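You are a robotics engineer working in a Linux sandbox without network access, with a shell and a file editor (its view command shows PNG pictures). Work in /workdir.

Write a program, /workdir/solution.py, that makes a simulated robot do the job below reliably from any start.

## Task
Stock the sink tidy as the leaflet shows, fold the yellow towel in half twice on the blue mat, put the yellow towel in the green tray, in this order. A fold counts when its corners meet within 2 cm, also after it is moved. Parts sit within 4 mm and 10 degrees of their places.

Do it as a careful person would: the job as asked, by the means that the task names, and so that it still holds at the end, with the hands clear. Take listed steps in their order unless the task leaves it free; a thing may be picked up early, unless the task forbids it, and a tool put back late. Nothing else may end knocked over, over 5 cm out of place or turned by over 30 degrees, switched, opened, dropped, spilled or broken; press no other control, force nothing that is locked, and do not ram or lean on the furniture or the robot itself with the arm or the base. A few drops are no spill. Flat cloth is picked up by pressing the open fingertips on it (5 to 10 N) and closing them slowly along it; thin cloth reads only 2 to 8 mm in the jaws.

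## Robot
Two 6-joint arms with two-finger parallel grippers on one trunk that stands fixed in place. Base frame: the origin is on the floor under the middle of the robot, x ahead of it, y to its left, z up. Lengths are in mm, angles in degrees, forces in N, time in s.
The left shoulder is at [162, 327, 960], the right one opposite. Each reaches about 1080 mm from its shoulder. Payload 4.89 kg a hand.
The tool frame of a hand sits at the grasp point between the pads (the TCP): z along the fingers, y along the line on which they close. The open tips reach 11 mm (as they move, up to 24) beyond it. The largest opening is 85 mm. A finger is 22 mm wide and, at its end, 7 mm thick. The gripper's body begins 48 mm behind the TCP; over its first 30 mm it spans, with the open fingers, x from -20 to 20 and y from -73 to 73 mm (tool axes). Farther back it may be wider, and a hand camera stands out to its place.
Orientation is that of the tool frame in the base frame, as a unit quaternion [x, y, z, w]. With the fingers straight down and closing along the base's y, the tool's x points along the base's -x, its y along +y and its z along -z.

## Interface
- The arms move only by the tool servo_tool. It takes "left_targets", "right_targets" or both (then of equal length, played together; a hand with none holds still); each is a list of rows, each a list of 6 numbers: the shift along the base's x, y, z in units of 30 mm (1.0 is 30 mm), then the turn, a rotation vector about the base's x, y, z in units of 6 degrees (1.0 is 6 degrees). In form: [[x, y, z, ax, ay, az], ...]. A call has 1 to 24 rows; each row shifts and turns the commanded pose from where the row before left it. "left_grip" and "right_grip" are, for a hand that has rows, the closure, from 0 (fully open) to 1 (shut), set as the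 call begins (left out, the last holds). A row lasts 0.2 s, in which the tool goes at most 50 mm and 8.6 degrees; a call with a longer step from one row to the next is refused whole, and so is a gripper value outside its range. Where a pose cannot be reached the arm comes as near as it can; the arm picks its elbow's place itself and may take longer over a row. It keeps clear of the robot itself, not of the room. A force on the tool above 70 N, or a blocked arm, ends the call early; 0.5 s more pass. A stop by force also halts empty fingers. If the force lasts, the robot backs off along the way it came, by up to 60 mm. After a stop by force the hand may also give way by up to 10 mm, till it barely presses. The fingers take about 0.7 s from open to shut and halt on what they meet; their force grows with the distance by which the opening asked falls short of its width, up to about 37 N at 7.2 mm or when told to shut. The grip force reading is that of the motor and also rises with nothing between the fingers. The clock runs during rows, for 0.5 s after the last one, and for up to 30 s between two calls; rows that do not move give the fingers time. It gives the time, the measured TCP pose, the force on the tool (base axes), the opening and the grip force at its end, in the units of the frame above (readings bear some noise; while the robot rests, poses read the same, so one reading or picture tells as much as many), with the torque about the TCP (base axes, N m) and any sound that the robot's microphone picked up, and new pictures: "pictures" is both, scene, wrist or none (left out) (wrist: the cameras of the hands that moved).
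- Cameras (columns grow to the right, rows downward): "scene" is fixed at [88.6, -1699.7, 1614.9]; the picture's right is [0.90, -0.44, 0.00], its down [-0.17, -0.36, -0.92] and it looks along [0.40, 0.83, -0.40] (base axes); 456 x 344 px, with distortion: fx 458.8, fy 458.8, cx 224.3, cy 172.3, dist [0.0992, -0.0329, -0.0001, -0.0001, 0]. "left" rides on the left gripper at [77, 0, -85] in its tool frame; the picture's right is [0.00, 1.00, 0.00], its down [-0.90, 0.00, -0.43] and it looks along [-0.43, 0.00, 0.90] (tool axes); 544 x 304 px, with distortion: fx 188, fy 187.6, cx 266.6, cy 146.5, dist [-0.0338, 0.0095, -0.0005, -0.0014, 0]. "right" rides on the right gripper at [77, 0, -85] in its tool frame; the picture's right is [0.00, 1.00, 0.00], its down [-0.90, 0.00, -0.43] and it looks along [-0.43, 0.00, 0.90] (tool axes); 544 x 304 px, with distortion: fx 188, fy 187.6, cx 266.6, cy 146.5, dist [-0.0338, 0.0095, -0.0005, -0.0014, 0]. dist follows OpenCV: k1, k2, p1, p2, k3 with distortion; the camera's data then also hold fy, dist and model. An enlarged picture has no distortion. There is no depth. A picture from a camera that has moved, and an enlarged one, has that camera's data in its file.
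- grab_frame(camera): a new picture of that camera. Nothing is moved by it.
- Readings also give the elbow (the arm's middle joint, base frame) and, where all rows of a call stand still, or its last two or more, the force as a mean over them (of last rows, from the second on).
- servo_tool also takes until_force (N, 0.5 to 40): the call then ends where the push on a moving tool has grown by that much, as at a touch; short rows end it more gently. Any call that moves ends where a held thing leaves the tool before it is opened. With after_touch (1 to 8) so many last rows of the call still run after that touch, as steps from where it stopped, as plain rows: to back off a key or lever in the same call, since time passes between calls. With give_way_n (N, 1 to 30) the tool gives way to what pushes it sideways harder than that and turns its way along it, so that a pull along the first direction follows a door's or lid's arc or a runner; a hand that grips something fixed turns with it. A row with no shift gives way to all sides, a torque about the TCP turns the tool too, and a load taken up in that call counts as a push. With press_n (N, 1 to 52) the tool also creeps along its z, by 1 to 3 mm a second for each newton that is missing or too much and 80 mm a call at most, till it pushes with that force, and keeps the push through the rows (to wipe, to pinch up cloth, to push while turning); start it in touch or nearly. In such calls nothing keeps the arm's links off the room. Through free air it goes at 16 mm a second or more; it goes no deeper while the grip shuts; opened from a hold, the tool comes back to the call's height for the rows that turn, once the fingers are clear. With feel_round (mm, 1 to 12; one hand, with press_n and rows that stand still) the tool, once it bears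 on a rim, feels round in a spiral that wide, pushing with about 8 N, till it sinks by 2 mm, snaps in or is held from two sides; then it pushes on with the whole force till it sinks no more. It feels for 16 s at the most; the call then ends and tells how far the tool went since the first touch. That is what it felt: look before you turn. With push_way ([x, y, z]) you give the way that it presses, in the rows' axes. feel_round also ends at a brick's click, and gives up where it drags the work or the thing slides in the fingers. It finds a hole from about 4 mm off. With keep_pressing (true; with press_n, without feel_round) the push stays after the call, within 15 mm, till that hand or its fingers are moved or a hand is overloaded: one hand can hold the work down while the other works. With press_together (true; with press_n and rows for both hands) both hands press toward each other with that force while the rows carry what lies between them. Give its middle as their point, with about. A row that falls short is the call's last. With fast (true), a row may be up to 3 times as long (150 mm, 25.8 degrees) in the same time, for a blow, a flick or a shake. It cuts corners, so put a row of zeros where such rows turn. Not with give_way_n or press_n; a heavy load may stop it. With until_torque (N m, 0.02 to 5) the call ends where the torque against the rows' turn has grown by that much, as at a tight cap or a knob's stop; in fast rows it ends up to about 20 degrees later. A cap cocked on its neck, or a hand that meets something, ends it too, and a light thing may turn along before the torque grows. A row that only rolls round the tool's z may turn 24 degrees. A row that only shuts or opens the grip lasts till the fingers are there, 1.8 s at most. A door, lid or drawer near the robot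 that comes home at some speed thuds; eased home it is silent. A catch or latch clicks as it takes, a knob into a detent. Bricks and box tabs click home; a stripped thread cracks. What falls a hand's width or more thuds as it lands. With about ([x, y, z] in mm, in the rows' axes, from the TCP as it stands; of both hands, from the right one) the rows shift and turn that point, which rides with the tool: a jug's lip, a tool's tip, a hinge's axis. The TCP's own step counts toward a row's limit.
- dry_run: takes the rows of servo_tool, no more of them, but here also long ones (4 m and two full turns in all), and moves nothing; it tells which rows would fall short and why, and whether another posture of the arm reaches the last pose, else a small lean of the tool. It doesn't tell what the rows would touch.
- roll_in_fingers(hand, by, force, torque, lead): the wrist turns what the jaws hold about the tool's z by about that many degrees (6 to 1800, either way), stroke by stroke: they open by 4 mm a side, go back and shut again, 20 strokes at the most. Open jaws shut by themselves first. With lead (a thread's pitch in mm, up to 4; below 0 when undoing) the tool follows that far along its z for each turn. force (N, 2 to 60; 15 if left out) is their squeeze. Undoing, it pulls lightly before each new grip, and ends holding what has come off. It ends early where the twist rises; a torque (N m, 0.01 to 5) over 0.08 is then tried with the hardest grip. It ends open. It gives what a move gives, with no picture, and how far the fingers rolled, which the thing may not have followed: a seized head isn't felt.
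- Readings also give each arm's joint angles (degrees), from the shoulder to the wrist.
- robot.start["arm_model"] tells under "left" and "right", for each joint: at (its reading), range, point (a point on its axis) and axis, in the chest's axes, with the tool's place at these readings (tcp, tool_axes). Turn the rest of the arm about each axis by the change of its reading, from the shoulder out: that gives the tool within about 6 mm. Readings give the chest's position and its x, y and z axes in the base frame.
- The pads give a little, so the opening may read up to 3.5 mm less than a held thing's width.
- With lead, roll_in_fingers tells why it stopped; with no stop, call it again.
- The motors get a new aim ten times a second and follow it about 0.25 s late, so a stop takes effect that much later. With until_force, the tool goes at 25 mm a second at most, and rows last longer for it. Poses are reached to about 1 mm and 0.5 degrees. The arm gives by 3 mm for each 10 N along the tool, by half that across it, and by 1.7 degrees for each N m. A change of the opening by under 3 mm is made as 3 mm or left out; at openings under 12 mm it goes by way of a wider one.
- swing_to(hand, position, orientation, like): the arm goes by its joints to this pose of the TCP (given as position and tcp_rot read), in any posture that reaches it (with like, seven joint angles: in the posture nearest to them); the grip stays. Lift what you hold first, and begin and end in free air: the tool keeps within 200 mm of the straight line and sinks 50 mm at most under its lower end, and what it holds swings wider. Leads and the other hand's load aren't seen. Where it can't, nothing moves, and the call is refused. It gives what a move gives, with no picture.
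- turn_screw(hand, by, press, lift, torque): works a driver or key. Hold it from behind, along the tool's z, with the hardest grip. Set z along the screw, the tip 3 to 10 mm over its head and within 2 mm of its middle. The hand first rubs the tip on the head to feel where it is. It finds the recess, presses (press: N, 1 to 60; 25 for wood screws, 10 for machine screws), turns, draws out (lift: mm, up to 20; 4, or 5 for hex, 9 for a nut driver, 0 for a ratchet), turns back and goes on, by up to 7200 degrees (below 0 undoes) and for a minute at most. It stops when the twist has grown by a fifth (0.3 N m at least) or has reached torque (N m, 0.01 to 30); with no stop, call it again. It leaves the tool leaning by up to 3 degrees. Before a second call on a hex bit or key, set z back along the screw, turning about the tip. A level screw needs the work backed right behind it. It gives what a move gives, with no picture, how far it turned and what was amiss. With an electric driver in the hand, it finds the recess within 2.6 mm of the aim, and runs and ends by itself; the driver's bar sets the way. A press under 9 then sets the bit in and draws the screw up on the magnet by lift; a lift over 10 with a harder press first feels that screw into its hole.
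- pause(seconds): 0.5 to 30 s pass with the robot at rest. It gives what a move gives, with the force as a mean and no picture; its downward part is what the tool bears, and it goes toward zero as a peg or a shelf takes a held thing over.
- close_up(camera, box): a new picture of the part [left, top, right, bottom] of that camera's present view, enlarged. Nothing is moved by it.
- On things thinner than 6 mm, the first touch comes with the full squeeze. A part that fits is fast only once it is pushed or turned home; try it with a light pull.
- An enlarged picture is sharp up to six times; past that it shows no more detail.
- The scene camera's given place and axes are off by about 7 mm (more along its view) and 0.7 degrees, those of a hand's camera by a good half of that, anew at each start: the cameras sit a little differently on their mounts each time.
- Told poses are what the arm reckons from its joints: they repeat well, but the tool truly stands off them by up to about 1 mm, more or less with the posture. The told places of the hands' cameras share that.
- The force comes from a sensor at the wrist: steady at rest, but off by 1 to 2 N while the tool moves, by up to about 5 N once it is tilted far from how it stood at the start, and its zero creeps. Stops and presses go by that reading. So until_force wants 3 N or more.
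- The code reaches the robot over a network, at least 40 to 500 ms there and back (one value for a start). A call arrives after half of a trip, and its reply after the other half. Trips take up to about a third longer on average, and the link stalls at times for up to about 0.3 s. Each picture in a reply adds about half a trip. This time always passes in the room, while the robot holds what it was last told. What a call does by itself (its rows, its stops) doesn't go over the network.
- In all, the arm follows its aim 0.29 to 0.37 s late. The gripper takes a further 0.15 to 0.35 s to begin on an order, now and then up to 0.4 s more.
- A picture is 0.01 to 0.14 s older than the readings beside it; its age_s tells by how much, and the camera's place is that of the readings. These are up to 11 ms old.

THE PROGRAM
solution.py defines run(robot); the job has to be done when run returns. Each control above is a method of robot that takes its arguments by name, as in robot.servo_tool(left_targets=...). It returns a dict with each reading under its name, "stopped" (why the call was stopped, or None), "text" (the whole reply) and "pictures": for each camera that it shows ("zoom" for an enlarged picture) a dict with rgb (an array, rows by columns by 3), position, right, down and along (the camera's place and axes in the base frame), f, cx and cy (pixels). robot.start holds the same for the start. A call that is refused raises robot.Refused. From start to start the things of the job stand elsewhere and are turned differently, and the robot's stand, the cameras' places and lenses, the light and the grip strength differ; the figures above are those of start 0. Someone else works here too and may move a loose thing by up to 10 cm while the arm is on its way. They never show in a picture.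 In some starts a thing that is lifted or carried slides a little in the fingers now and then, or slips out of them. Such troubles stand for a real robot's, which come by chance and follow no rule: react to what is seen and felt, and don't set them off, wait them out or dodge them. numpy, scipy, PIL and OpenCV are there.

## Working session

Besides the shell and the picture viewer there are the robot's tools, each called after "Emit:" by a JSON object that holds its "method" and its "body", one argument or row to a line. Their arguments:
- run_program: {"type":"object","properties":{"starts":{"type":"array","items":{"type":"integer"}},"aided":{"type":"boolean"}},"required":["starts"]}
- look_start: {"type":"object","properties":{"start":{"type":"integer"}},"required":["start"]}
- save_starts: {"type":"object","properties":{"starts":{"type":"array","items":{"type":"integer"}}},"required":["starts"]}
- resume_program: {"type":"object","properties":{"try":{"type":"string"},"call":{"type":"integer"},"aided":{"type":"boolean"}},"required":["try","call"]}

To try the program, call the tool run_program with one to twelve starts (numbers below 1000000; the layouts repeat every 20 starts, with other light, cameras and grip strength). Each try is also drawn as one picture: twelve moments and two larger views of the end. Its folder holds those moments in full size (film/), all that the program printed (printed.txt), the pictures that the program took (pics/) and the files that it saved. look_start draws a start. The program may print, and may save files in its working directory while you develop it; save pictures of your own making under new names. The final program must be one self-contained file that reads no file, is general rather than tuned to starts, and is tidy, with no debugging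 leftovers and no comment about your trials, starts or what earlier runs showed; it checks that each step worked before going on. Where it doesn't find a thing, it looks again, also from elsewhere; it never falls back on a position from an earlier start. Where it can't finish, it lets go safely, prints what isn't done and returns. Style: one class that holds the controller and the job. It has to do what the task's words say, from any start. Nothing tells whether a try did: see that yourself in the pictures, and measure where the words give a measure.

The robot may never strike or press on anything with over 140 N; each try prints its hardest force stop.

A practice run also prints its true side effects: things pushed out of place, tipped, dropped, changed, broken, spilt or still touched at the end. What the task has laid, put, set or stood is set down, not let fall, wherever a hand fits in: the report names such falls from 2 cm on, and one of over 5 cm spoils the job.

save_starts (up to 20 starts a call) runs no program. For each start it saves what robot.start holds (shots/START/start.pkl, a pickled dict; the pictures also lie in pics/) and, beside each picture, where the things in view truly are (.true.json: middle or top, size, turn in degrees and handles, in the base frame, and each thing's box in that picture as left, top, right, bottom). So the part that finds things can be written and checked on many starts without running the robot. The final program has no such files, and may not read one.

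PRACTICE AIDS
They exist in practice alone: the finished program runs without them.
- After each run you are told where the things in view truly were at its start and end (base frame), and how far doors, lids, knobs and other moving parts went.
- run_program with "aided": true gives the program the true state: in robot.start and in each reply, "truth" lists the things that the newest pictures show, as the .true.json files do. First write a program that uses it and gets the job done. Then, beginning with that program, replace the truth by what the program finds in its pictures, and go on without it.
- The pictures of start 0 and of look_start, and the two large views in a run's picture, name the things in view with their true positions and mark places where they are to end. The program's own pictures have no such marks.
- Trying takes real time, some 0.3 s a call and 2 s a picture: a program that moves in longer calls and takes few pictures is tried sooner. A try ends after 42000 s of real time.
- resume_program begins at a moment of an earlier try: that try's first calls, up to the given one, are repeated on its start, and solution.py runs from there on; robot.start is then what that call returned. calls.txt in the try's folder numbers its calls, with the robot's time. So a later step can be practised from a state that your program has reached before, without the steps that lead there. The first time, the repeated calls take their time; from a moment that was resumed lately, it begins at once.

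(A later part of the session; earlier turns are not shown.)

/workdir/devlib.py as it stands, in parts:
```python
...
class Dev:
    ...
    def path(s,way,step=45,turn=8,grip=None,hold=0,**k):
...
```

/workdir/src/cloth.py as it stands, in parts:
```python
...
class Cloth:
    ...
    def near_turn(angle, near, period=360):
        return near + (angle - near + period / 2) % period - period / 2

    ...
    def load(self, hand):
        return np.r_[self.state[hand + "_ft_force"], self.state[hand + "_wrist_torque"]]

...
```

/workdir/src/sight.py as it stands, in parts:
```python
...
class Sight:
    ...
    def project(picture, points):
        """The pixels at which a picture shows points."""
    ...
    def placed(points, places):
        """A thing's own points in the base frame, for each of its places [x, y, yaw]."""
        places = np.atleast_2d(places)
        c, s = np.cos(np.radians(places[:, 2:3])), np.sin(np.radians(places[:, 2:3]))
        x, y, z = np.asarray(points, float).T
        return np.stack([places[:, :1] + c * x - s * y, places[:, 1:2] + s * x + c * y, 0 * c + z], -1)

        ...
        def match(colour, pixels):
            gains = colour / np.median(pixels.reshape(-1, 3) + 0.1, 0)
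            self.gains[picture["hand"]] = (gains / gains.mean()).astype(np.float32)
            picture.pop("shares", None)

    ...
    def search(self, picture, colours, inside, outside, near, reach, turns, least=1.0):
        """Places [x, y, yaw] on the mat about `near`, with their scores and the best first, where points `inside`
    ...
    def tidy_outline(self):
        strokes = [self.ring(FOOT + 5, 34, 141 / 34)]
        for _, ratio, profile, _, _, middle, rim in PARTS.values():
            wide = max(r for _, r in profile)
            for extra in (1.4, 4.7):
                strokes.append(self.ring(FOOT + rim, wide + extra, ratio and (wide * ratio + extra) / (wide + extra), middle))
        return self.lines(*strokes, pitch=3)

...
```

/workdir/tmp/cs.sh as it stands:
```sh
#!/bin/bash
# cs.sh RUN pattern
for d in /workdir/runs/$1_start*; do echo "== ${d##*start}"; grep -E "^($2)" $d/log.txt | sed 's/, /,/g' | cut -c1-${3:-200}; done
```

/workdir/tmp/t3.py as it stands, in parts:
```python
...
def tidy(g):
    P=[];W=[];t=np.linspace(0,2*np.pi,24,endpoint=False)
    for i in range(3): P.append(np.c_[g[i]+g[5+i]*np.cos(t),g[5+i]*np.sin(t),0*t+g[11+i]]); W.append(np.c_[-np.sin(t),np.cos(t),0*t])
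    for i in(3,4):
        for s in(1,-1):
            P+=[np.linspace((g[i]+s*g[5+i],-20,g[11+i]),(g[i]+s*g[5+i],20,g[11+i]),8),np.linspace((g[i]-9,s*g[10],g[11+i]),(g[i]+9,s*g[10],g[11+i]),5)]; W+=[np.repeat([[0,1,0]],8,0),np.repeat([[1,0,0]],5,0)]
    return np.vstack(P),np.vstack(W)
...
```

```bash
cd /workdir; tmp/cs.sh 062 'SHEET|SHOT|QUAD|FAIL' 190 | cut -c1-200 | grep -v "^SHEET spread" | head -120
```

```text
== 300
FAIL Trouble('the block is not in the tidy') Traceback (most recent call last):
SHEET find_quad [[89,147,3],[95,-143,2],[247,-172,0],[253,117,12]] 0.6 d12,d03 155 167 spread 356 t 277.0 call 145
QUAD flatten [[261,123,5],[248,-171,2],[4,137,2],[11,-152,6]]
SHEET find_quad [[-48,149,-22],[15,-140,4],[16,-144,7],[-44,132,-11]] 0.52 d12,d03 5 21 spread 301 t 345.2 call 176
QUAD jut_out [[146,193,2],[217,-97,2],[-52,144,18],[16,-147,2]]
SHOT scoop [[-43,132,40],[16,-140,4],[16,-144,7],[-34,131,39]] [('l',0,[7,1,-38]),('l',3,[-1,-1,-35])] 2.8 [-29,104,17] t 360.3 call 182
SHEET find_quad [[22,-147,15],[18,-144,0],[19,-148,2],[27,-148,14]] 0.26 d12,d03 5 5 spread 17 t 405.5 call 203
QUAD jut_out [[181,52,5],[220,-95,5],[-23,-5,2],[19,-154,5]]
SHEET find_quad [[-47,-127,-24],[-33,-124,-34],[-34,-129,-32],[-45,-129,-20]] 0.24 d12,d03 5 5 spread 19 t 419.4 call 210
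QUAD jut_out [[126,48,2],[144,-104,8],[-43,24,14],[-25,-128,12]]
SHEET find_quad [[-43,-106,-84],[-23,-108,-85],[-27,-113,-84],[-39,-109,-82]] 0.18 d12,d03 6 5 spread 20 t 431.9 call 217
QUAD jut_out [[95,41,2],[100,-113,10],[-29,37,7],[-27,-117,5]]
SHEET find_quad [[-27,-10,-740],[-23,-114,-740],[-61,-124,-740],[-46,-37,-740]] 0.16 d12,d03 39 33 spread 119 t 444.5 call 224
FAIL Trouble('the towel is not where it was') Traceback (most recent call last):
== 301
FAIL Trouble('the tidy or one of its parts was not found') Traceback (most recent call last):
FAIL Trouble('no second tip') Traceback (most recent call last):
== 302
SHEET find_quad [[107,129,0],[78,-144,0],[242,-177,0],[253,107,12]] 0.55 d12,d03 167 148 spread 335 t 195.8 call 116
QUAD flatten [[263,112,7],[245,-171,5],[12,132,8],[14,-140,18]]
SHEET find_quad [[-46,152,-11],[-3,-136,1],[0,-138,19],[-42,126,-5]] 0.51 d12,d03 18 27 spread 295 t 253.8 call 147
QUAD jut_out [[156,185,2],[196,-112,2],[-47,154,10],[0,-135,6]]
SHOT scoop [[-41,137,34],[-3,-136,1],[0,-138,19],[-40,127,28]] [('l',0,[6,1,-30]),('l',3,[7,0,-18])] 2.4 [-31,113,16] t 267.0 call 153
SHEET find_quad [[-1,-134,14],[1,-141,0],[1,-148,0],[1,-127,11]] 0.27 d12,d03 7 8 spread 24 t 310.1 call 176
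QUAD jut_out [[180,39,2],[204,-109,3],[-31,8,2],[-4,-148,4]]
SHEET find_quad [[-49,-112,-18],[-35,-120,-30],[-35,-128,-29],[-47,-106,-19]] 0.26 d12,d03 8 6 spread 27 t 321.5 call 183
QUAD jut_out [[136,45,4],[150,-104,4],[-70,25,10],[-40,-129,11]]
SHEET find_quad [[-45,-98,-45],[-30,-112,-51],[-32,-120,-50],[-44,-93,-45]] 0.23 d12,d03 8 5 spread 30 t 331.7 call 190
QUAD jut_out [[126,43,2],[130,-107,7],[-52,24,20],[-35,-117,12]]
SHEET find_quad [[-49,-89,-69],[-31,-105,-71],[-32,-114,-72],[-47,-85,-67]] 0.22 d12,d03 9 5 spread 33 t 342.2 call 197
QUAD jut_out [[106,44,1],[106,-109,5],[-50,28,28],[-36,-113,9]]
SHEET find_quad [[-40,-94,-109],[-22,-105,-105],[-22,-115,-106],[-40,-96,-105]] 0.16 d12,d03 10 4 spread 28 t 352.5 call 204
QUAD jut_out [[77,41,2],[75,-110,3],[-34,42,10],[-32,-110,7]]
FAIL Trouble("the towel could not be slid to the table's edge") Traceback (most recent call last):
== 303
SHEET find_quad [[111,149,0],[85,-143,4],[246,-163,0],[250,125,12]] 0.56 d12,d03 162 142 spread 340 t 206.9 call 127
QUAD flatten [[259,130,8],[244,-162,2],[35,144,13],[22,-147,7]]
FAIL Trouble('a move ended early: fell short') e.co_name,[I([*s.wf(p)[0],min(r[2][k],99)]) for k,p in r[1].items()]); return r
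== 305
FAIL Trouble('not the short edge') Traceback (most recent call last):
== 306
SHEET find_quad [[131,136,2],[96,-137,7],[248,-165,0],[253,127,11]] 0.54 d12,d03 155 123 spread 323 t 300.0 call 160
QUAD flatten [[262,128,7],[247,-165,3],[27,142,7],[34,-150,9]]
FAIL Trouble('a move ended early: fell short') e.co_name,[I([*s.wf(p)[0],min(r[2][k],99)]) for k,p in r[1].items()]); return r
== 307
SHEET find_quad [[96,151,2],[77,-142,2],[226,-152,0],[244,134,12]] 0.55 d12,d03 149 149 spread 330 t 191.4 call 114
QUAD flatten [[255,138,8],[230,-151,9],[14,151,10],[26,-142,7]]
FAIL Trouble("the towel's lower half did not lie flat") Traceback (most recent call last):
== 311
SHEET find_quad [[89,149,2],[104,-135,8],[251,-165,0],[248,122,13]] 0.58 d12,d03 150 162 spread 354 t 230.0 call 138
QUAD flatten [[257,133,9],[250,-158,4],[27,142,7],[11,-145,4]]
SHEET find_quad [[-46,147,-21],[12,-139,2],[18,-141,20],[-46,134,-9]] 0.51 d12,d03 19 18 spread 297 t 295.5 call 172
QUAD jut_out [[146,197,2],[213,-95,3],[-54,150,13],[14,-144,5]]
SHOT scoop [[-41,133,36],[12,-139,2],[18,-141,20],[-39,132,36]] [('l',0,[3,0,-32]),('l',3,[2,-1,-31])] 2.5 [-32,109,16] t 309.3 call 178
SHEET find_quad [[15,-134,12],[13,-137,0],[14,-142,2],[19,-136,11]] 0.27 d12,d03 5 5 spread 13 t 355.2 call 202
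QUAD jut_out [[182,53,4],[217,-95,5],[-22,7,3],[13,-140,2]]
SHEET find_quad [[-44,-114,-21],[-26,-117,-33],[-35,-122,-29],[-43,-116,-20]] 0.24 d12,d03 12 2 spread 22 t 367.8 call 209
QUAD jut_out [[123,61,2],[146,-88,7],[-48,37,12],[-23,-115,13]]
SHEET find_quad [[-40,-101,-67],[-16,-106,-68],[-31,-112,-68],[-41,-105,-65]] 0.19 d12,d03 17 5 spread 25 t 379.0 call 216
QUAD jut_out [[93,61,3],[108,-88,4],[-40,47,18],[-29,-104,11]]
SHEET find_quad [[-38,-83,-107],[-15,-94,-104],[-30,-99,-104],[-41,-90,-102]] 0.16 d12,d03 16 9 spread 26 t 390.2 call 223
QUAD jut_out [[76,50,5],[76,-100,9],[-33,52,6],[-31,-101,8]]
SHEET find_quad [[-8,18,-740],[33,-126,-740],[-66,-124,-739],[-33,8,-740]] 0.13 d12,d03 99 27 spread 154 t 401.2 call 230
FAIL Trouble('the towel is not where it was') Traceback (most recent call last):
== 313
SHEET find_quad [[90,141,1],[77,-146,23],[219,-156,0],[241,128,12]] 0.52 d12,d03 144 152 spread 324 t 354.2 call 161
QUAD flatten [[253,134,8],[236,-157,3],[24,141,10],[5,-137,6]]
SHEET find_quad [[-48,126,-31],[15,-159,0],[-11,-161,3],[-46,113,-24]] 0.5 d12,d03 26 15 spread 294 t 432.6 call 194
QUAD jut_out [[140,173,1],[200,-113,4],[-58,129,22],[-8,-159,3]]
SHOT scoop [[-51,108,34],[15,-159,0],[-11,-161,3],[-53,109,36]] [('l',0,[11,0,-28]),('l',3,[13,0,-30])] 2.4 [-36,89,17] t 449.0 call 200
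SHEET find_quad [[-9,-148,10],[14,-159,0],[-9,-160,3],[-9,-151,10]] 0.26 d12,d03 23 3 spread 27 t 501.6 call 222
QUAD jut_out [[172,24,5],[201,-125,10],[-33,-15,7],[-10,-159,3]]
SHEET find_quad [[-48,-134,-4],[-25,-146,0],[-43,-146,-12],[-49,-135,-5]] 0.25 d12,d03 22 2 spread 27 t 516.2 call 229
QUAD jut_out [[142,29,4],[157,-123,6],[-56,3,9],[-39,-144,7]]
SHEET find_quad [[-52,-129,-20],[-31,-142,-11],[-44,-142,-28],[-51,-131,-23]] 0.24 d12,d03 21 4 spread 26 t 529.8 call 236
QUAD jut_out [[133,29,4],[145,-122,7],[-53,9,12],[-36,-137,10]]
SHEET find_quad [[-48,-121,-45],[-29,-136,-31],[-40,-136,-49],[-47,-125,-47]] 0.22 d12,d03 21 5 spread 28 t 543.8 call 243
QUAD jut_out [[119,30,3],[127,-121,7],[-46,17,16],[-31,-130,8]]
SHEET find_quad [[-47,-108,-87],[-26,-127,-68],[-37,-124,-89],[-41,-114,-89]] 0.17 d12,d03 24 9 spread 34 t 557.6 call 250
QUAD jut_out [[88,23,4],[93,-124,12],[-32,24,5],[-29,-125,6]]
FAIL Trouble("the towel could not be slid to the table's edge") Traceback (most recent call last):
== 315
SHEET find_quad [[102,143,1],[86,-123,22],[249,-173,4],[261,112,13]] 0.58 d12,d03 171 162 spread 348 t 207.2 call 115
QUAD flatten [[274,120,10],[250,-175,2],[35,143,1],[17,-147,10]]
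SHEET find_quad [[-48,152,-20],[9,-131,0],[26,-129,23],[-46,139,-11]] 0.51 d12,d03 29 16 spread 294 t 272.7 call 145
QUAD jut_out [[149,198,1],[213,-94,1],[-52,153,11],[14,-136,10]]
SHOT scoop [[-43,136,36],[9,-131,0],[26,-129,23],[-41,136,37]] [('l',0,[7,0,-33]),('l',3,[5,-1,-33])] 2.5 [-30,112,16] t 287.0 call 151
SHEET find_quad [[13,-129,13],[11,-132,0],[10,-136,3],[18,-131,13]] 0.27 d12,d03 5 5 spread 15 t 332.3 call 173
QUAD jut_out [[189,48,2],[217,-98,3],[-17,11,2],[9,-135,2]]
SHEET find_quad [[-48,-111,-2],[-32,-109,-21],[-44,-117,-15],[-45,-113,0]] 0.25 d12,d03 16 4 spread 25 t 345.7 call 180
QUAD jut_out [[141,52,2],[158,-95,3],[-53,34,5],[-36,-117,5]]
SHEET find_quad [[-51,-107,-20],[-24,-104,-34],[-44,-114,-29],[-50,-109,-17]] 0.24 d12,d03 23 4 spread 31 t 357.8 call 187
QUAD jut_out [[132,53,2],[146,-94,2],[-49,38,6],[-33,-112,8]]
SHEET find_quad [[-47,-102,-43],[-18,-98,-51],[-38,-108,-50],[-47,-104,-41]] 0.22 d12,d03 22 3 spread 31 t 370.1 call 194
QUAD jut_out [[117,53,2],[127,-94,2],[-43,45,8],[-34,-106,7]]
SHEET find_quad [[-44,-91,-81],[-13,-89,-84],[-34,-100,-84],[-42,-95,-78]] 0.18 d12,d03 24 5 spread 31 t 382.0 call 201
QUAD jut_out [[96,47,3],[94,-101,4],[-28,50,6],[-28,-100,4]]
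FAIL Trouble("the towel could not be slid to the table's edge") Traceback (most recent call last):
== 316
SHEET find_quad [[105,138,1],[83,-145,3],[255,-162,0],[244,127,12]] 0.56 d12,d03 173 140 spread 335 t 192.5 call 114
QUAD flatten [[250,129,5],[253,-163,2],[11,130,11],[24,-156,9]]
SHEET find_quad [[-48,146,-5],[19,-143,5],[17,-148,8],[-43,124,-2]] 0.52 d12,d03 6 23 spread 301 t 254.8 call 144
QUAD jut_out [[150,186,2],[217,-103,1],[-50,140,4],[16,-151,2]]
SHOT scoop [[-32,132,42],[19,-143,6],[18,-147,9],[-23,127,37]] [('l',0,[-4,0,-41]),('l',3,[-12,0,-32])] 2.3 [-29,100,17] t 269.3 call 150
SHEET find_quad [[38,-165,35],[30,-168,0],[30,-172,2],[39,-161,27]] 0.26 d12,d03 4 9 spread 36 t 313.4 call 172
QUAD jut_out [[168,38,4],[224,-105,4],[-29,-42,4],[29,-177,6]]
SHEET find_quad [[-42,-145,-44],[-30,-141,-47],[-32,-146,-47],[-41,-147,-41]] 0.21 d12,d03 5 4 spread 14 t 326.5 call 179
QUAD jut_out [[86,49,2],[124,-101,7],[-40,15,17],[-23,-140,8]]
SHEET find_quad [[-40,-110,-109],[-26,-114,-105],[-28,-117,-107],[-41,-114,-105]] 0.15 d12,d03 4 6 spread 15 t 338.0 call 186
QUAD jut_out [[74,26,4],[71,-128,12],[-33,27,7],[-34,-128,5]]
SHEET find_quad [[-33,-30,-740],[-34,-165,-739],[-69,-170,-740],[-46,-39,-740]] 0.21 d12,d03 35 16 spread 144 t 349.3 call 193
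FAIL Trouble('the towel is not where it was') Traceback (most recent call last):
== 318
SHEET find_quad [[100,148,1],[87,-143,3],[252,-158,0],[249,130,13]] 0.57 d12,d03 166 150 spread 341 t 179.7 call 114
QUAD flatten [[256,142,8],[250,-149,3],[16,149,3],[30,-142,9]]
FAIL Trouble('a move ended early: fell short') e.co_name,[I([*s.wf(p)[0],min(r[2][k],99)]) for k,p in r[1].items()]); return r
```

```bash
cd /workdir && ls runs/062_start300 | head -60 | tr '\n' ' '; python3 - <<'E'
import pickle,glob
D=pickle.load(open(sorted(glob.glob('runs/062_start311/*_taker.pkl')+glob.glob('runs/062_start311/*_takel.pkl'))[0],'rb'))
for t in D['truth']: print({k:v for k,v in t.items() if k not in('box','boxes')})
E
grep -E "part |socket|lower|insert|SEATED|TOOK|!" runs/062_start311/log.txt | head -60 | cut -c1-220
```

```text
001_calibratel.pkl 002_surveyl.pkl 003_calibrater.pkl 004_surveyr.pkl 005_surveyl.pkl 006_surveyr.pkl 007_calibratel.pkl 008_overviewl.pkl 009_takel.pkl 010_putl.pkl 011_seatedl.pkl 012_takel.pkl 013_calibratel.pkl 014_overviewl.pkl 015_takel.pkl 016_putl.pkl 017_seatedl.pkl 018_takel.pkl 019_putl.pkl 020_seatedl.pkl 021_takel.pkl 022_putl.pkl 023_seatedl.pkl 024_calibratel.pkl 025_overviewl.pkl 026_takel.pkl 027_calibratel.pkl 028_overviewl.pkl 029_takel.pkl 030_takel.pkl 031_calibratel.pkl 032_overviewl.pkl 033_takel.pkl 034_takel.pkl 035_takel.pkl 036_takel.pkl 037_putl.pkl 038_seatedl.pkl 039_calibratel.pkl 040_find_brinkl.pkl 041_spread_outl.pkl 042_spread_outl.pkl 043_straddlel.pkl 044_take_firstr.pkl 045_taut.png 046_lay_forward_hang.png 047_find_quadr.pkl 048_take_edgel.pkl 049_take_edger.pkl 050_fold_oncel.pkl 051_fold_oncer.pkl 052_fold_oncel.pkl 053_fold_oncer.pkl 054_find_quadr.pkl 055_scoop.png 056_fold_twicer.pkl 057_find_trayr.pkl 058_find_quadr.pkl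 059_find_quadr.pkl 060_find_quadr.pkl {'name': 'white sink tidy', 'centre': [829.0, 105.0, 762.0], 'size': [68.0, 282.0, 37.0], 'yaw': -84.0, 'tilt': 0, 'foot_top_z': [744.0, 781.0]}
{'name': 'small dish soap bottle', 'centre': [946.0, 209.0, 808.0], 'size': [44.0, 44.0, 128.0], 'yaw': -84.0, 'tilt': 0, 'foot_top_z': [744.0, 872.0]}
{'name': 'wooden palm brush', 'centre': [869.0, 201.0, 775.0], 'size': [52.0, 52.0, 62.0], 'yaw': 96.0, 'tilt': 0, 'foot_top_z': [744.0, 806.0]}
{'name': 'black sink stopper', 'centre': [795.0, 194.0, 760.0], 'size': [36.0, 36.0, 32.0], 'yaw': 96.0, 'tilt': 0, 'foot_top_z': [744.0, 776.0]}
{'name': 'blue scouring block', 'centre': [733.0, 188.0, 765.0], 'size': [48.0, 32.0, 42.0], 'yaw': -84.0, 'tilt': 0, 'foot_top_z': [744.0, 786.0]}
{'name': 'pink soap bar', 'centre': [678.0, 182.0, 764.0], 'size': [48.0, 24.0, 40.0], 'yaw': -84.0, 'tilt': 0, 'foot_top_z': [744.0, 784.0]}
{'name': 'yellow towel', 'centre': [837.0, -178.0, 760.0], 'corners': [[734.0, -278.0, 741.0], [833.0, -290.0, 763.0], [948.0, -95.0, 742.0], [823.0, -68.0, 741.0]], 'top_z': 803.0, 'own_corners': [[784.0, -105.0, 743.0], [948.0, -95.0, 742.0], [913.0, -183.0, 767.0], [741.0, -262.0, 741.0]], 'lies_open': 0.25}
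{'name': 'linen tray', 'top': [792.0, -416.0, 744.0], 'size': [199.0, 264.0], 'yaw': -105.0}
{'name': 'small brown tray', 'centre': [823.0, 154.0, 746.0], 'size': [190.0, 330.0, 12.0], 'yaw': -84.0, 'tilt': 0, 'foot_top_z': [740.0, 752.0]}
{'name': 'sink tidy leaflet', 'centre': [1156.0, 101.0, 873.0], 'size': [420.0, 193.0, 265.0], 'yaw': -90.0, 'tilt': 0, 'foot_top_z': [740.0, 1005.0]}
   part bottle [-2.9, -1.0, -0.2] merit 1.51
   part brush [-3.6, -1.1, -0.2] merit 1.65
   part stopper [-2.1, -1.6, -0.2] merit 1.82
   part block [-0.8, -1.7, -1.0] merit 1.51
   part soap [-1.4, -0.9, 1.2] merit 1.67
   part bottle [-0.7, -0.6, -0.2] merit 1.05
TOOK bottle (0, 12) 42.5 18.9
   socket bottle [-2.5, -1.3, -0.2] 0.58
  mv insert 34.1 {'l': [938, 115, 853, 6, 12, 1]} [('l', [77, 35])] ap 428 err [0.4] gap [42.5, 85.2] 
  mv lower 35.5 {'l': [938, 115, 836, 6, 12, 1]} [('l', [62, 35])] ap 428 err [1.1] gap [42.5, 85.2] 
   ! 38.1 stopped in row 8 (left hand): the force on the tool changed by as much []
  mv lower 38.1 {'l': [938, 115, 812, 6, 12, 1]} [('l', [38, 37])] ap 428 err [2.5] gap [42.5, 85.2] stopped in row 8 (left hand): the force 
   part bottle [-1.0, -0.7, -0.2] merit 0.94
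SEATED bottle True [-1.1, -1.3] [751.0, 879.0] 0 t 41.3
   part brush [-2.4, -0.1, -0.2] merit 1.41
TOOK brush (0, 0) 49.2 24.7
   socket brush [-1.6, -0.8, -0.4] 0.54
  mv insert 55.2 {'l': [874, 109, 793, 6, 0, 0]} [('l', [15, 50])] ap 427 err [0.3] gap [49.2, 85.2] 
  mv lower 56.2 {'l': [874, 109, 792, 6, 0, 0]} [('l', [14, 49])] ap 427 err [0.8] gap [49.2, 85.2] 
   ! 58.8 stopped in row 8 (left hand): the force on the tool changed by as much []
  mv lower 58.8 {'l': [874, 109, 768, 6, 0, 0]} [('l', [9, 51])] ap 427 err [1.8] gap [49.2, 85.2] stopped in row 8 (left hand): the force 
   part brush [-1.5, 0.1, -0.4] merit 1.49
SEATED brush True [-0.1, -0.8] [751.0, 813.0] 0 t 61.7
   part stopper [-1.5, -0.4, -0.4] merit 1.61
TOOK stopper (0, 0) 14.0 23.0
   socket stopper [-2.2, -0.5, -0.0] 0.5
  mv insert 74.8 {'l': [815, 103, 792, 6, 0, 0]} [('l', [23, 102])] ap 421 err [0.1] gap [14.0, 85.2] 
  mv lower 75.8 {'l': [815, 103, 791, 6, 0, 0]} [('l', [23, 102])] ap 421 err [0.7] gap [14.0, 85.2] 
   ! 78.5 stopped in row 9 (left hand): the force on the tool changed by as much []
  mv lower 78.5 {'l': [815, 103, 767, 6, 0, 0]} [('l', [8, 102])] ap 421 err [2.7] gap [14.0, 85.2] stopped in row 9 (left hand): the force 
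   part stopper [-1.6, -0.2, -0.0] merit 1.91
SEATED stopper True [-0.0, -0.7] [751.0, 783.0] 0 t 81.2
   part block [-0.3, -0.7, -0.0] merit 1.51
TOOK block (0, 0) 38.8 5.8
   socket block [-2.2, 0.1, -0.2] 0.47
  mv insert 93.7 {'l': [763, 98, 788, 6, 0, 0]} [('l', [28, 148])] ap 412 err [0.5] gap [38.5, 85.2] 
  mv lower 94.7 {'l': [763, 98, 788, 6, 0, 0]} [('l', [28, 148])] ap 413 err [1.0] gap [38.5, 85.2] 
   ! 96.3 stopped in row 5 (left hand): the force on the tool changed by as much []
  mv lower 96.3 {'l': [763, 98, 764, 6, 0, 0]} [('l', [4, 152])] ap 413 err [17.1] gap [38.5, 85.2] stopped in row 5 (left hand): the force 
   ! 100.8 stopped in row 3 (left hand): it sank and bears again, or is held from ['the left tool went since the first touch: [4.1, 0.5, -11.2]']
   part block [-20.9, -2.9, -0.0] merit 0.94
SEATED block False [3.7, 0.3] [751.0, 803.0] 27 t 103.8
   part block [11.3, -4.3, 2.5] merit 1.3
   part soap [-1.7, -0.4, 1.1] merit 1.64
   part block None merit 0.69
   part block [10.6, -3.8, 0.8] merit 1.28
   part soap [-1.7, -0.1, 1.0] merit 1.65
   part block [15.0, -5.0, -0.2] merit 0.77
TOOK block (0, 0) 36.8 8.6
   socket block [-2.1, -1.3, -0.0] 0.42
  mv insert 133.5 {'l': [763, 95, 801, 6, 0, 0]} [('l', [39, 145])] ap 412 err [0.6] gap [36.5, 85.2] 
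  mv lower 134.8 {'l': [763, 95, 788, 6, 0, 0]} [('l', [28, 144])] ap 411 err [0.6] gap [36.5, 85.2] 
   ! 136.9 stopped in row 7 (left hand): the force on the tool changed by as much []
  mv lower 136.9 {'l': [763, 95, 764, 6, 0, 0]} [('l', [4, 146])] ap 412 err [11.3] gap [36.5, 85.2] stopped in row 7 (left hand): the force 
   part block [-0.5, -2.0, 0.3] merit 1.0
SEATED block True [0.5, -1.4] [751.0, 799.0] 63 t 139.6
   part soap [0.2, 0.2, 0.3] merit 1.74
TOOK soap (0, 0) 48.0 23.7
   socket soap [-1.8, -1.2, 0.3] 0.49
  mv insert 151.6 {'l': [713, 90, 794, 6, 0, 0]} [('l', [29, 189])] ap 405 err [1.3] gap [48.0, 85.2] 
```

```bash
cd /workdir && cat > tmp/ov.py <<'E'
import sys,pickle,glob; sys.path[:0]=['/workdir','/workdir/src']
from dev5 import *
class J(Motion,Sight,Tidy): pass
def load(f):
    D=pickle.load(open(f,'rb')); j=J(); vars(j).update(D['me']); j.state=D['state']; return j,D['pic'],{t['name']:t for t in D['truth'] or []}
def draw(j,p,pts,im,col,k=1):
    for u in j.project(p,pts).reshape(-1,2): cv2.circle(im,(int(round((u[0]+.5)*k-.5)),int(round((u[1]+.5)*k-.5))),1,col,-1)
if __name__=='__main__':
    ims=[]
    for f in sys.argv[1:]:
        j,p,T=load(glob.glob('/workdir/runs/'+f)[0]); k=800/p['rgb'].shape[1]; im=cv2.resize(p['rgb'],None,fx=k,fy=k,interpolation=cv2.INTER_CUBIC)
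        t=T['white sink tidy']; print(p['rgb'].shape,p['f'])
        draw(j,p,j.placed(j.tidy_outline()[0],[*t['centre'][:2],j.near_turn(t['yaw']+90,j.tidy[2],180) if hasattr(j,'near_turn') else j.tidy[2]]),im,(255,0,0),k)
        ims.append(cv2.copyMakeBorder(im,0,max(0,750-im.shape[0]),0,0,0)[:750])
    cv2.imwrite('/workdir/tmp/m.png',np.hstack(ims)[:,:,::-1])
E
python3 tmp/ov.py '062_start311/022_putl.pkl' '062_start311/037_putl.pkl'
```

```text
Traceback (most recent call last):
  File "/workdir/tmp/ov.py", line 11, in <module>
    j,p,T=load(glob.glob('/workdir/runs/'+f)[0]); k=800/p['rgb'].shape[1]; im=cv2.resize(p['rgb'],None,fx=k,fy=k,interpolation=cv2.INTER_CUBIC)
               ~~~~~~~~~~~~~~~~~~~~~~~~~~~~~^^^
IndexError: list index out of range
```

View /workdir/tmp/m.png

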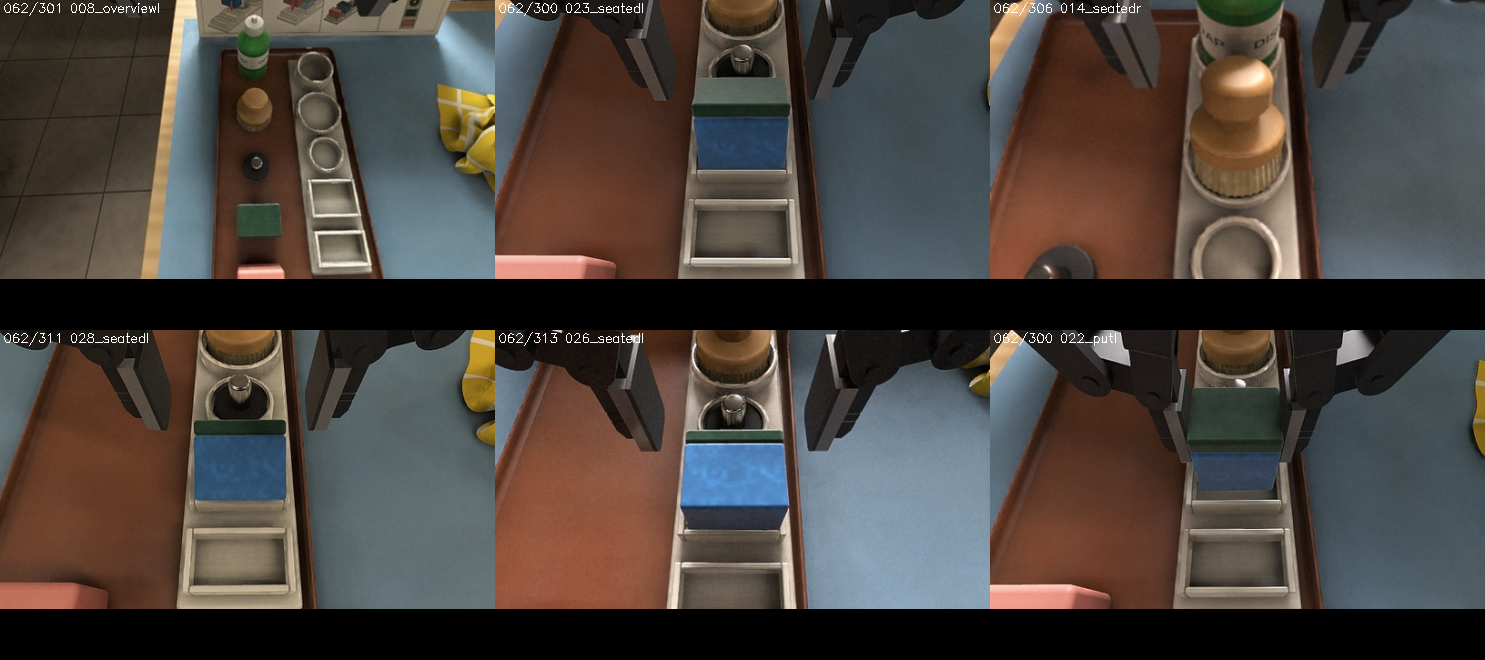

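```bash
cd /workdir && ls runs/062_start311 | grep -E "put|take" | tr '\n' ' '; python3 tmp/ov.py $(cd runs; ls 062_start311/*_putl.pkl | sed -n '2p;4p')
```

```text
009_takel.pkl 010_putl.pkl 012_takel.pkl 013_putl.pkl 015_takel.pkl 016_putl.pkl 018_takel.pkl 019_putl.pkl 023_takel.pkl 026_takel.pkl 027_putl.pkl 029_takel.pkl 030_putl.pkl 037_take_firstr.pkl 041_take_edgel.pkl 042_take_edger.pkl (307, 544, 3) 302.4
(307, 544, 3) 292.6
```

View /workdir/tmp/m.png

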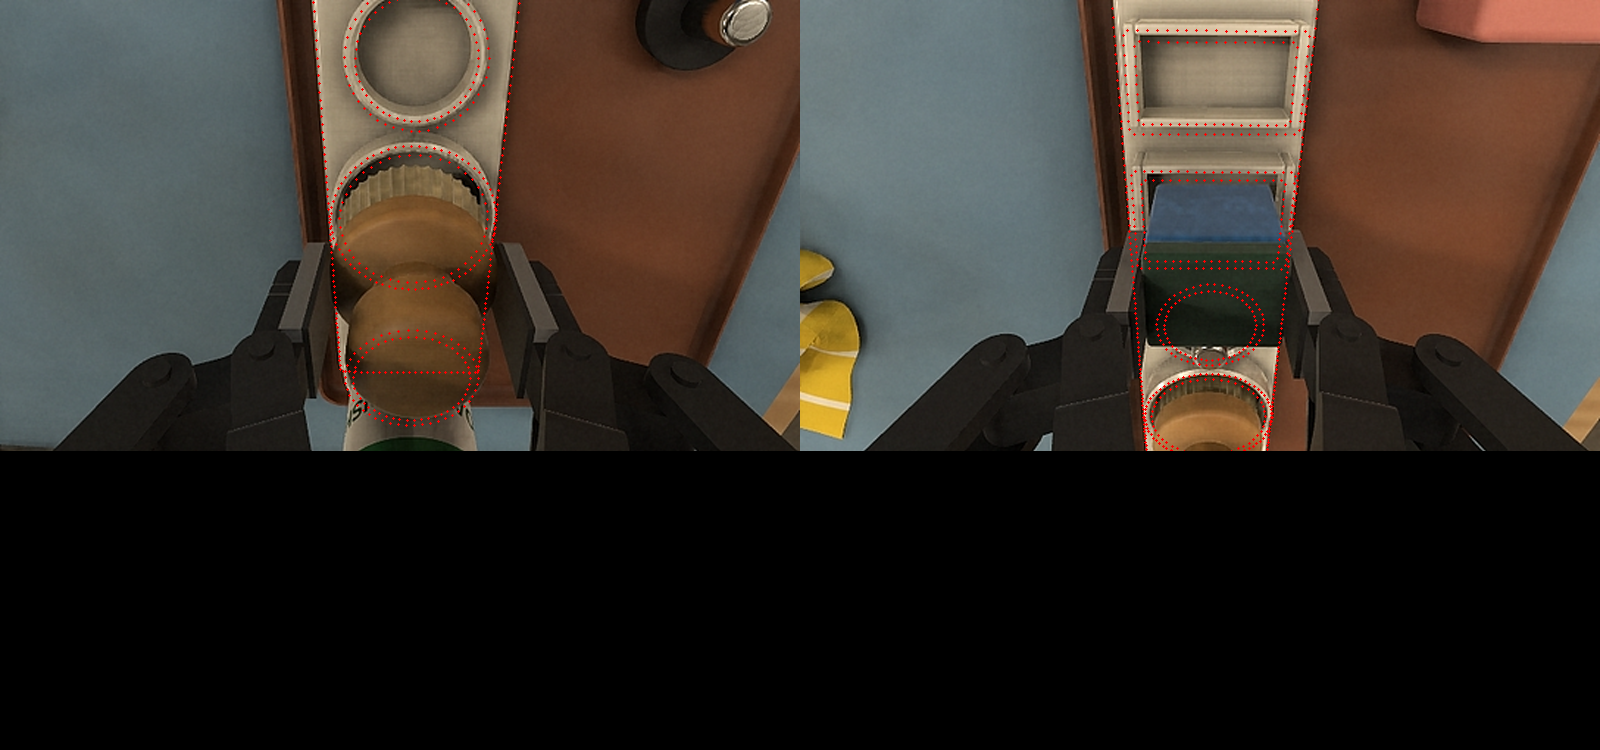

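```bash
cd /workdir && cat > tmp/sb2.py <<'E'
import re,glob,sys,numpy as np
R={}
for f in sum((sorted(glob.glob(f'/workdir/runs/{g}_start*/log.txt')) for g in sys.argv[1:]),[]):
    last={}; done=set(); cur=None; took=None
    for l in open(f):
        m=re.match(r'\s+(part|socket) (\w+) (\[.*?\])',l)
        if m and m[1]=='part': last[m[2]]=eval(m[3])
        if l.startswith('TOOK'): took=re.search(r'\(.*\)',l)[0]
        if m and m[1]=='socket' and m[2] not in done:
            done.add(m[2]); cur=[f.split('start')[1][:3],took,np.subtract(eval(m[3]),last[m[2]]),None,None]; R.setdefault(m[2],[]).append(cur)
        if cur and 'mv lower' in l: cur[3]=float(re.search(r'err \[(.*?)\]',l)[1])
        if cur and l.startswith('SEATED'): cur[4]=l.split()[-3]; cur=None
for k,v in R.items():
    print(k,' '.join(f"[{x[0]} {x[1].replace(' ','')} {x[2][0]:.1f} {x[2][1]:.1f} {'RIM' if x[3] and x[3]>8 else 'ok'} {x[4]}]" for x in sorted(v,key=lambda x:x[2][0])))
E
python3 tmp/sb2.py 036 062
```

```text
bottle [311 (0,12) -1.8 -0.7 ok 0] [200 (0,18) -1.6 -0.1 ok 0] [300 (0,18) -1.6 0.3 ok 0] [211 (0,12) -1.4 -0.9 ok 0] [216 (0,24) -1.4 -1.4 ok 0] [204 (0,12) -1.3 0.0 ok 0] [303 (0,0) -0.9 -0.1 ok 0] [215 (0,0) -0.9 0.1 ok 0] [202 (0,18) -0.8 0.9 ok 0] [313 (0,6) -0.7 -0.4 ok 0] [305 (0,24) -0.7 0.0 ok 0] [307 (0,6) -0.7 0.7 ok 0] [318 (0,0) -0.7 0.8 ok 0] [306 (0,0) -0.6 -0.1 ok 0] [315 (0,0) -0.5 0.3 ok 0] [218 (0,0) -0.4 0.6 ok 0] [316 (0,24) -0.4 -0.6 ok 0] [207 (0,6) -0.3 0.8 ok 0] [205 (0,24) -0.3 -0.6 ok 0] [201 (0,18) -0.3 -0.7 ok 0] [302 (0,18) 0.0 -0.3 ok 0]
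brush [303 (0,0) -2.2 1.8 RIM 0] [204 (0,0) -1.4 0.3 ok 0] [302 (0,0) -1.4 0.1 ok 0] [300 (-30,6) -1.3 0.1 ok 0] [216 (0,6) -1.1 0.2 RIM 0] [205 (0,6) -0.8 -0.5 ok 0] [316 (0,6) -0.6 0.2 ok 0] [306 (0,0) -0.5 0.7 RIM 21] [318 (0,0) -0.5 0.6 ok 0] [307 (0,0) -0.4 0.9 ok 0] [200 (0,6) -0.4 0.1 ok 0] [201 (0,0) -0.2 -0.1 ok 0] [211 (-30,6) -0.2 -0.2 ok 0] [313 (0,0) -0.2 0.3 ok 0] [202 (0,0) -0.1 0.0 ok 0] [315 (0,0) 0.0 -0.4 ok 0] [215 (0,0) 0.3 0.4 ok 0] [218 (0,0) 0.7 1.0 ok 0] [311 (0,0) 0.8 -0.7 ok 0] [305 (-30,12) 1.0 -0.5 ok 0] [207 (0,0) 2.9 0.3 RIM 21]
stopper [302 (0,0) -3.3 -0.4 ok 0] [202 (0,0) -2.3 -0.2 ok 0] [318 (0,0) -1.4 0.5 ok 0] [216 (0,0) -1.2 0.2 ok 0] [306 (0,0) -1.1 -0.1 ok 0] [204 (0,0) -1.1 0.3 ok 0] [215 (0,0) -0.9 0.6 ok 0] [201 (0,0) -0.8 -0.5 ok 0] [311 (0,0) -0.7 -0.1 ok 0] [211 (0,0) -0.7 -0.1 ok 0] [300 (0,0) -0.7 0.3 ok 0] [205 (0,0) -0.6 -0.5 ok 0] [207 (0,0) -0.5 0.5 ok 0] [303 (0,0) -0.4 0.6 ok 0] [315 (0,0) -0.3 -0.2 ok 0] [305 (0,0) 0.0 0.4 ok 0] [316 (0,0) 0.1 -0.4 ok 0] [307 (0,0) 0.2 0.8 ok 0] [313 (0,0) 0.2 -0.0 ok 0] [200 (0,0) 0.3 0.5 ok 0] [218 (0,0) 0.3 -0.4 ok 0]
block [200 (0,0) -3.6 0.1 RIM 0] [202 (0,0) -3.2 -0.1 RIM 0] [306 (0,0) -2.7 -1.0 RIM 27] [313 (0,0) -2.4 -0.2 RIM 27] [204 (0,0) -2.4 -0.1 ok 0] [300 (0,0) -2.2 0.2 RIM 27] [302 (0,0) -2.1 -0.9 RIM 0] [211 (0,0) -2.1 0.4 ok 0] [307 (0,0) -2.0 0.4 ok 0] [311 (0,0) -1.9 0.8 RIM 27] [305 (0,0) -1.7 0.8 RIM 14] [216 (0,0) -1.4 0.9 RIM 28] [303 (0,0) -1.3 -0.1 ok 0] [205 (0,0) -1.0 -0.9 ok 0] [316 (0,0) -0.9 1.1 ok 0] [201 (0,0) -0.8 -1.3 ok 0] [207 (0,0) -0.8 0.0 ok 0] [215 (0,0) -0.8 0.2 ok 0] [318 (0,0) -0.7 0.7 ok 0] [315 (0,0) -0.7 -0.2 ok 0] [218 (0,0) -0.4 0.5 RIM 0]
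soap [200 (0,0) -2.0 -1.3 ok 0] [204 (0,0) -2.0 0.6 ok 0] [302 (0,0) -2.0 0.2 ok 0] [311 (0,0) -2.0 -1.4 ok 0] [215 (0,0) -1.7 0.5 ok 0] [201 (0,0) -1.4 -0.2 ok 0] [307 (0,0) -1.4 0.8 ok 0] [207 (0,0) -1.3 0.2 ok 0] [218 (0,0) -1.2 0.1 ok 0] [205 (0,0) -1.1 -0.3 ok 0] [202 (0,0) -0.8 -0.5 ok 0] [315 (0,0) -0.8 -0.3 ok 0] [316 (0,0) -0.8 1.2 ok 0] [303 (0,0) -0.7 0.5 ok 0] [305 (0,0) -0.6 -0.2 ok 0] [306 (0,0) -0.6 0.0 ok 0] [318 (0,0) -0.5 0.2 ok 0] [313 (0,0) 13.3 0.2 RIM 0]
```

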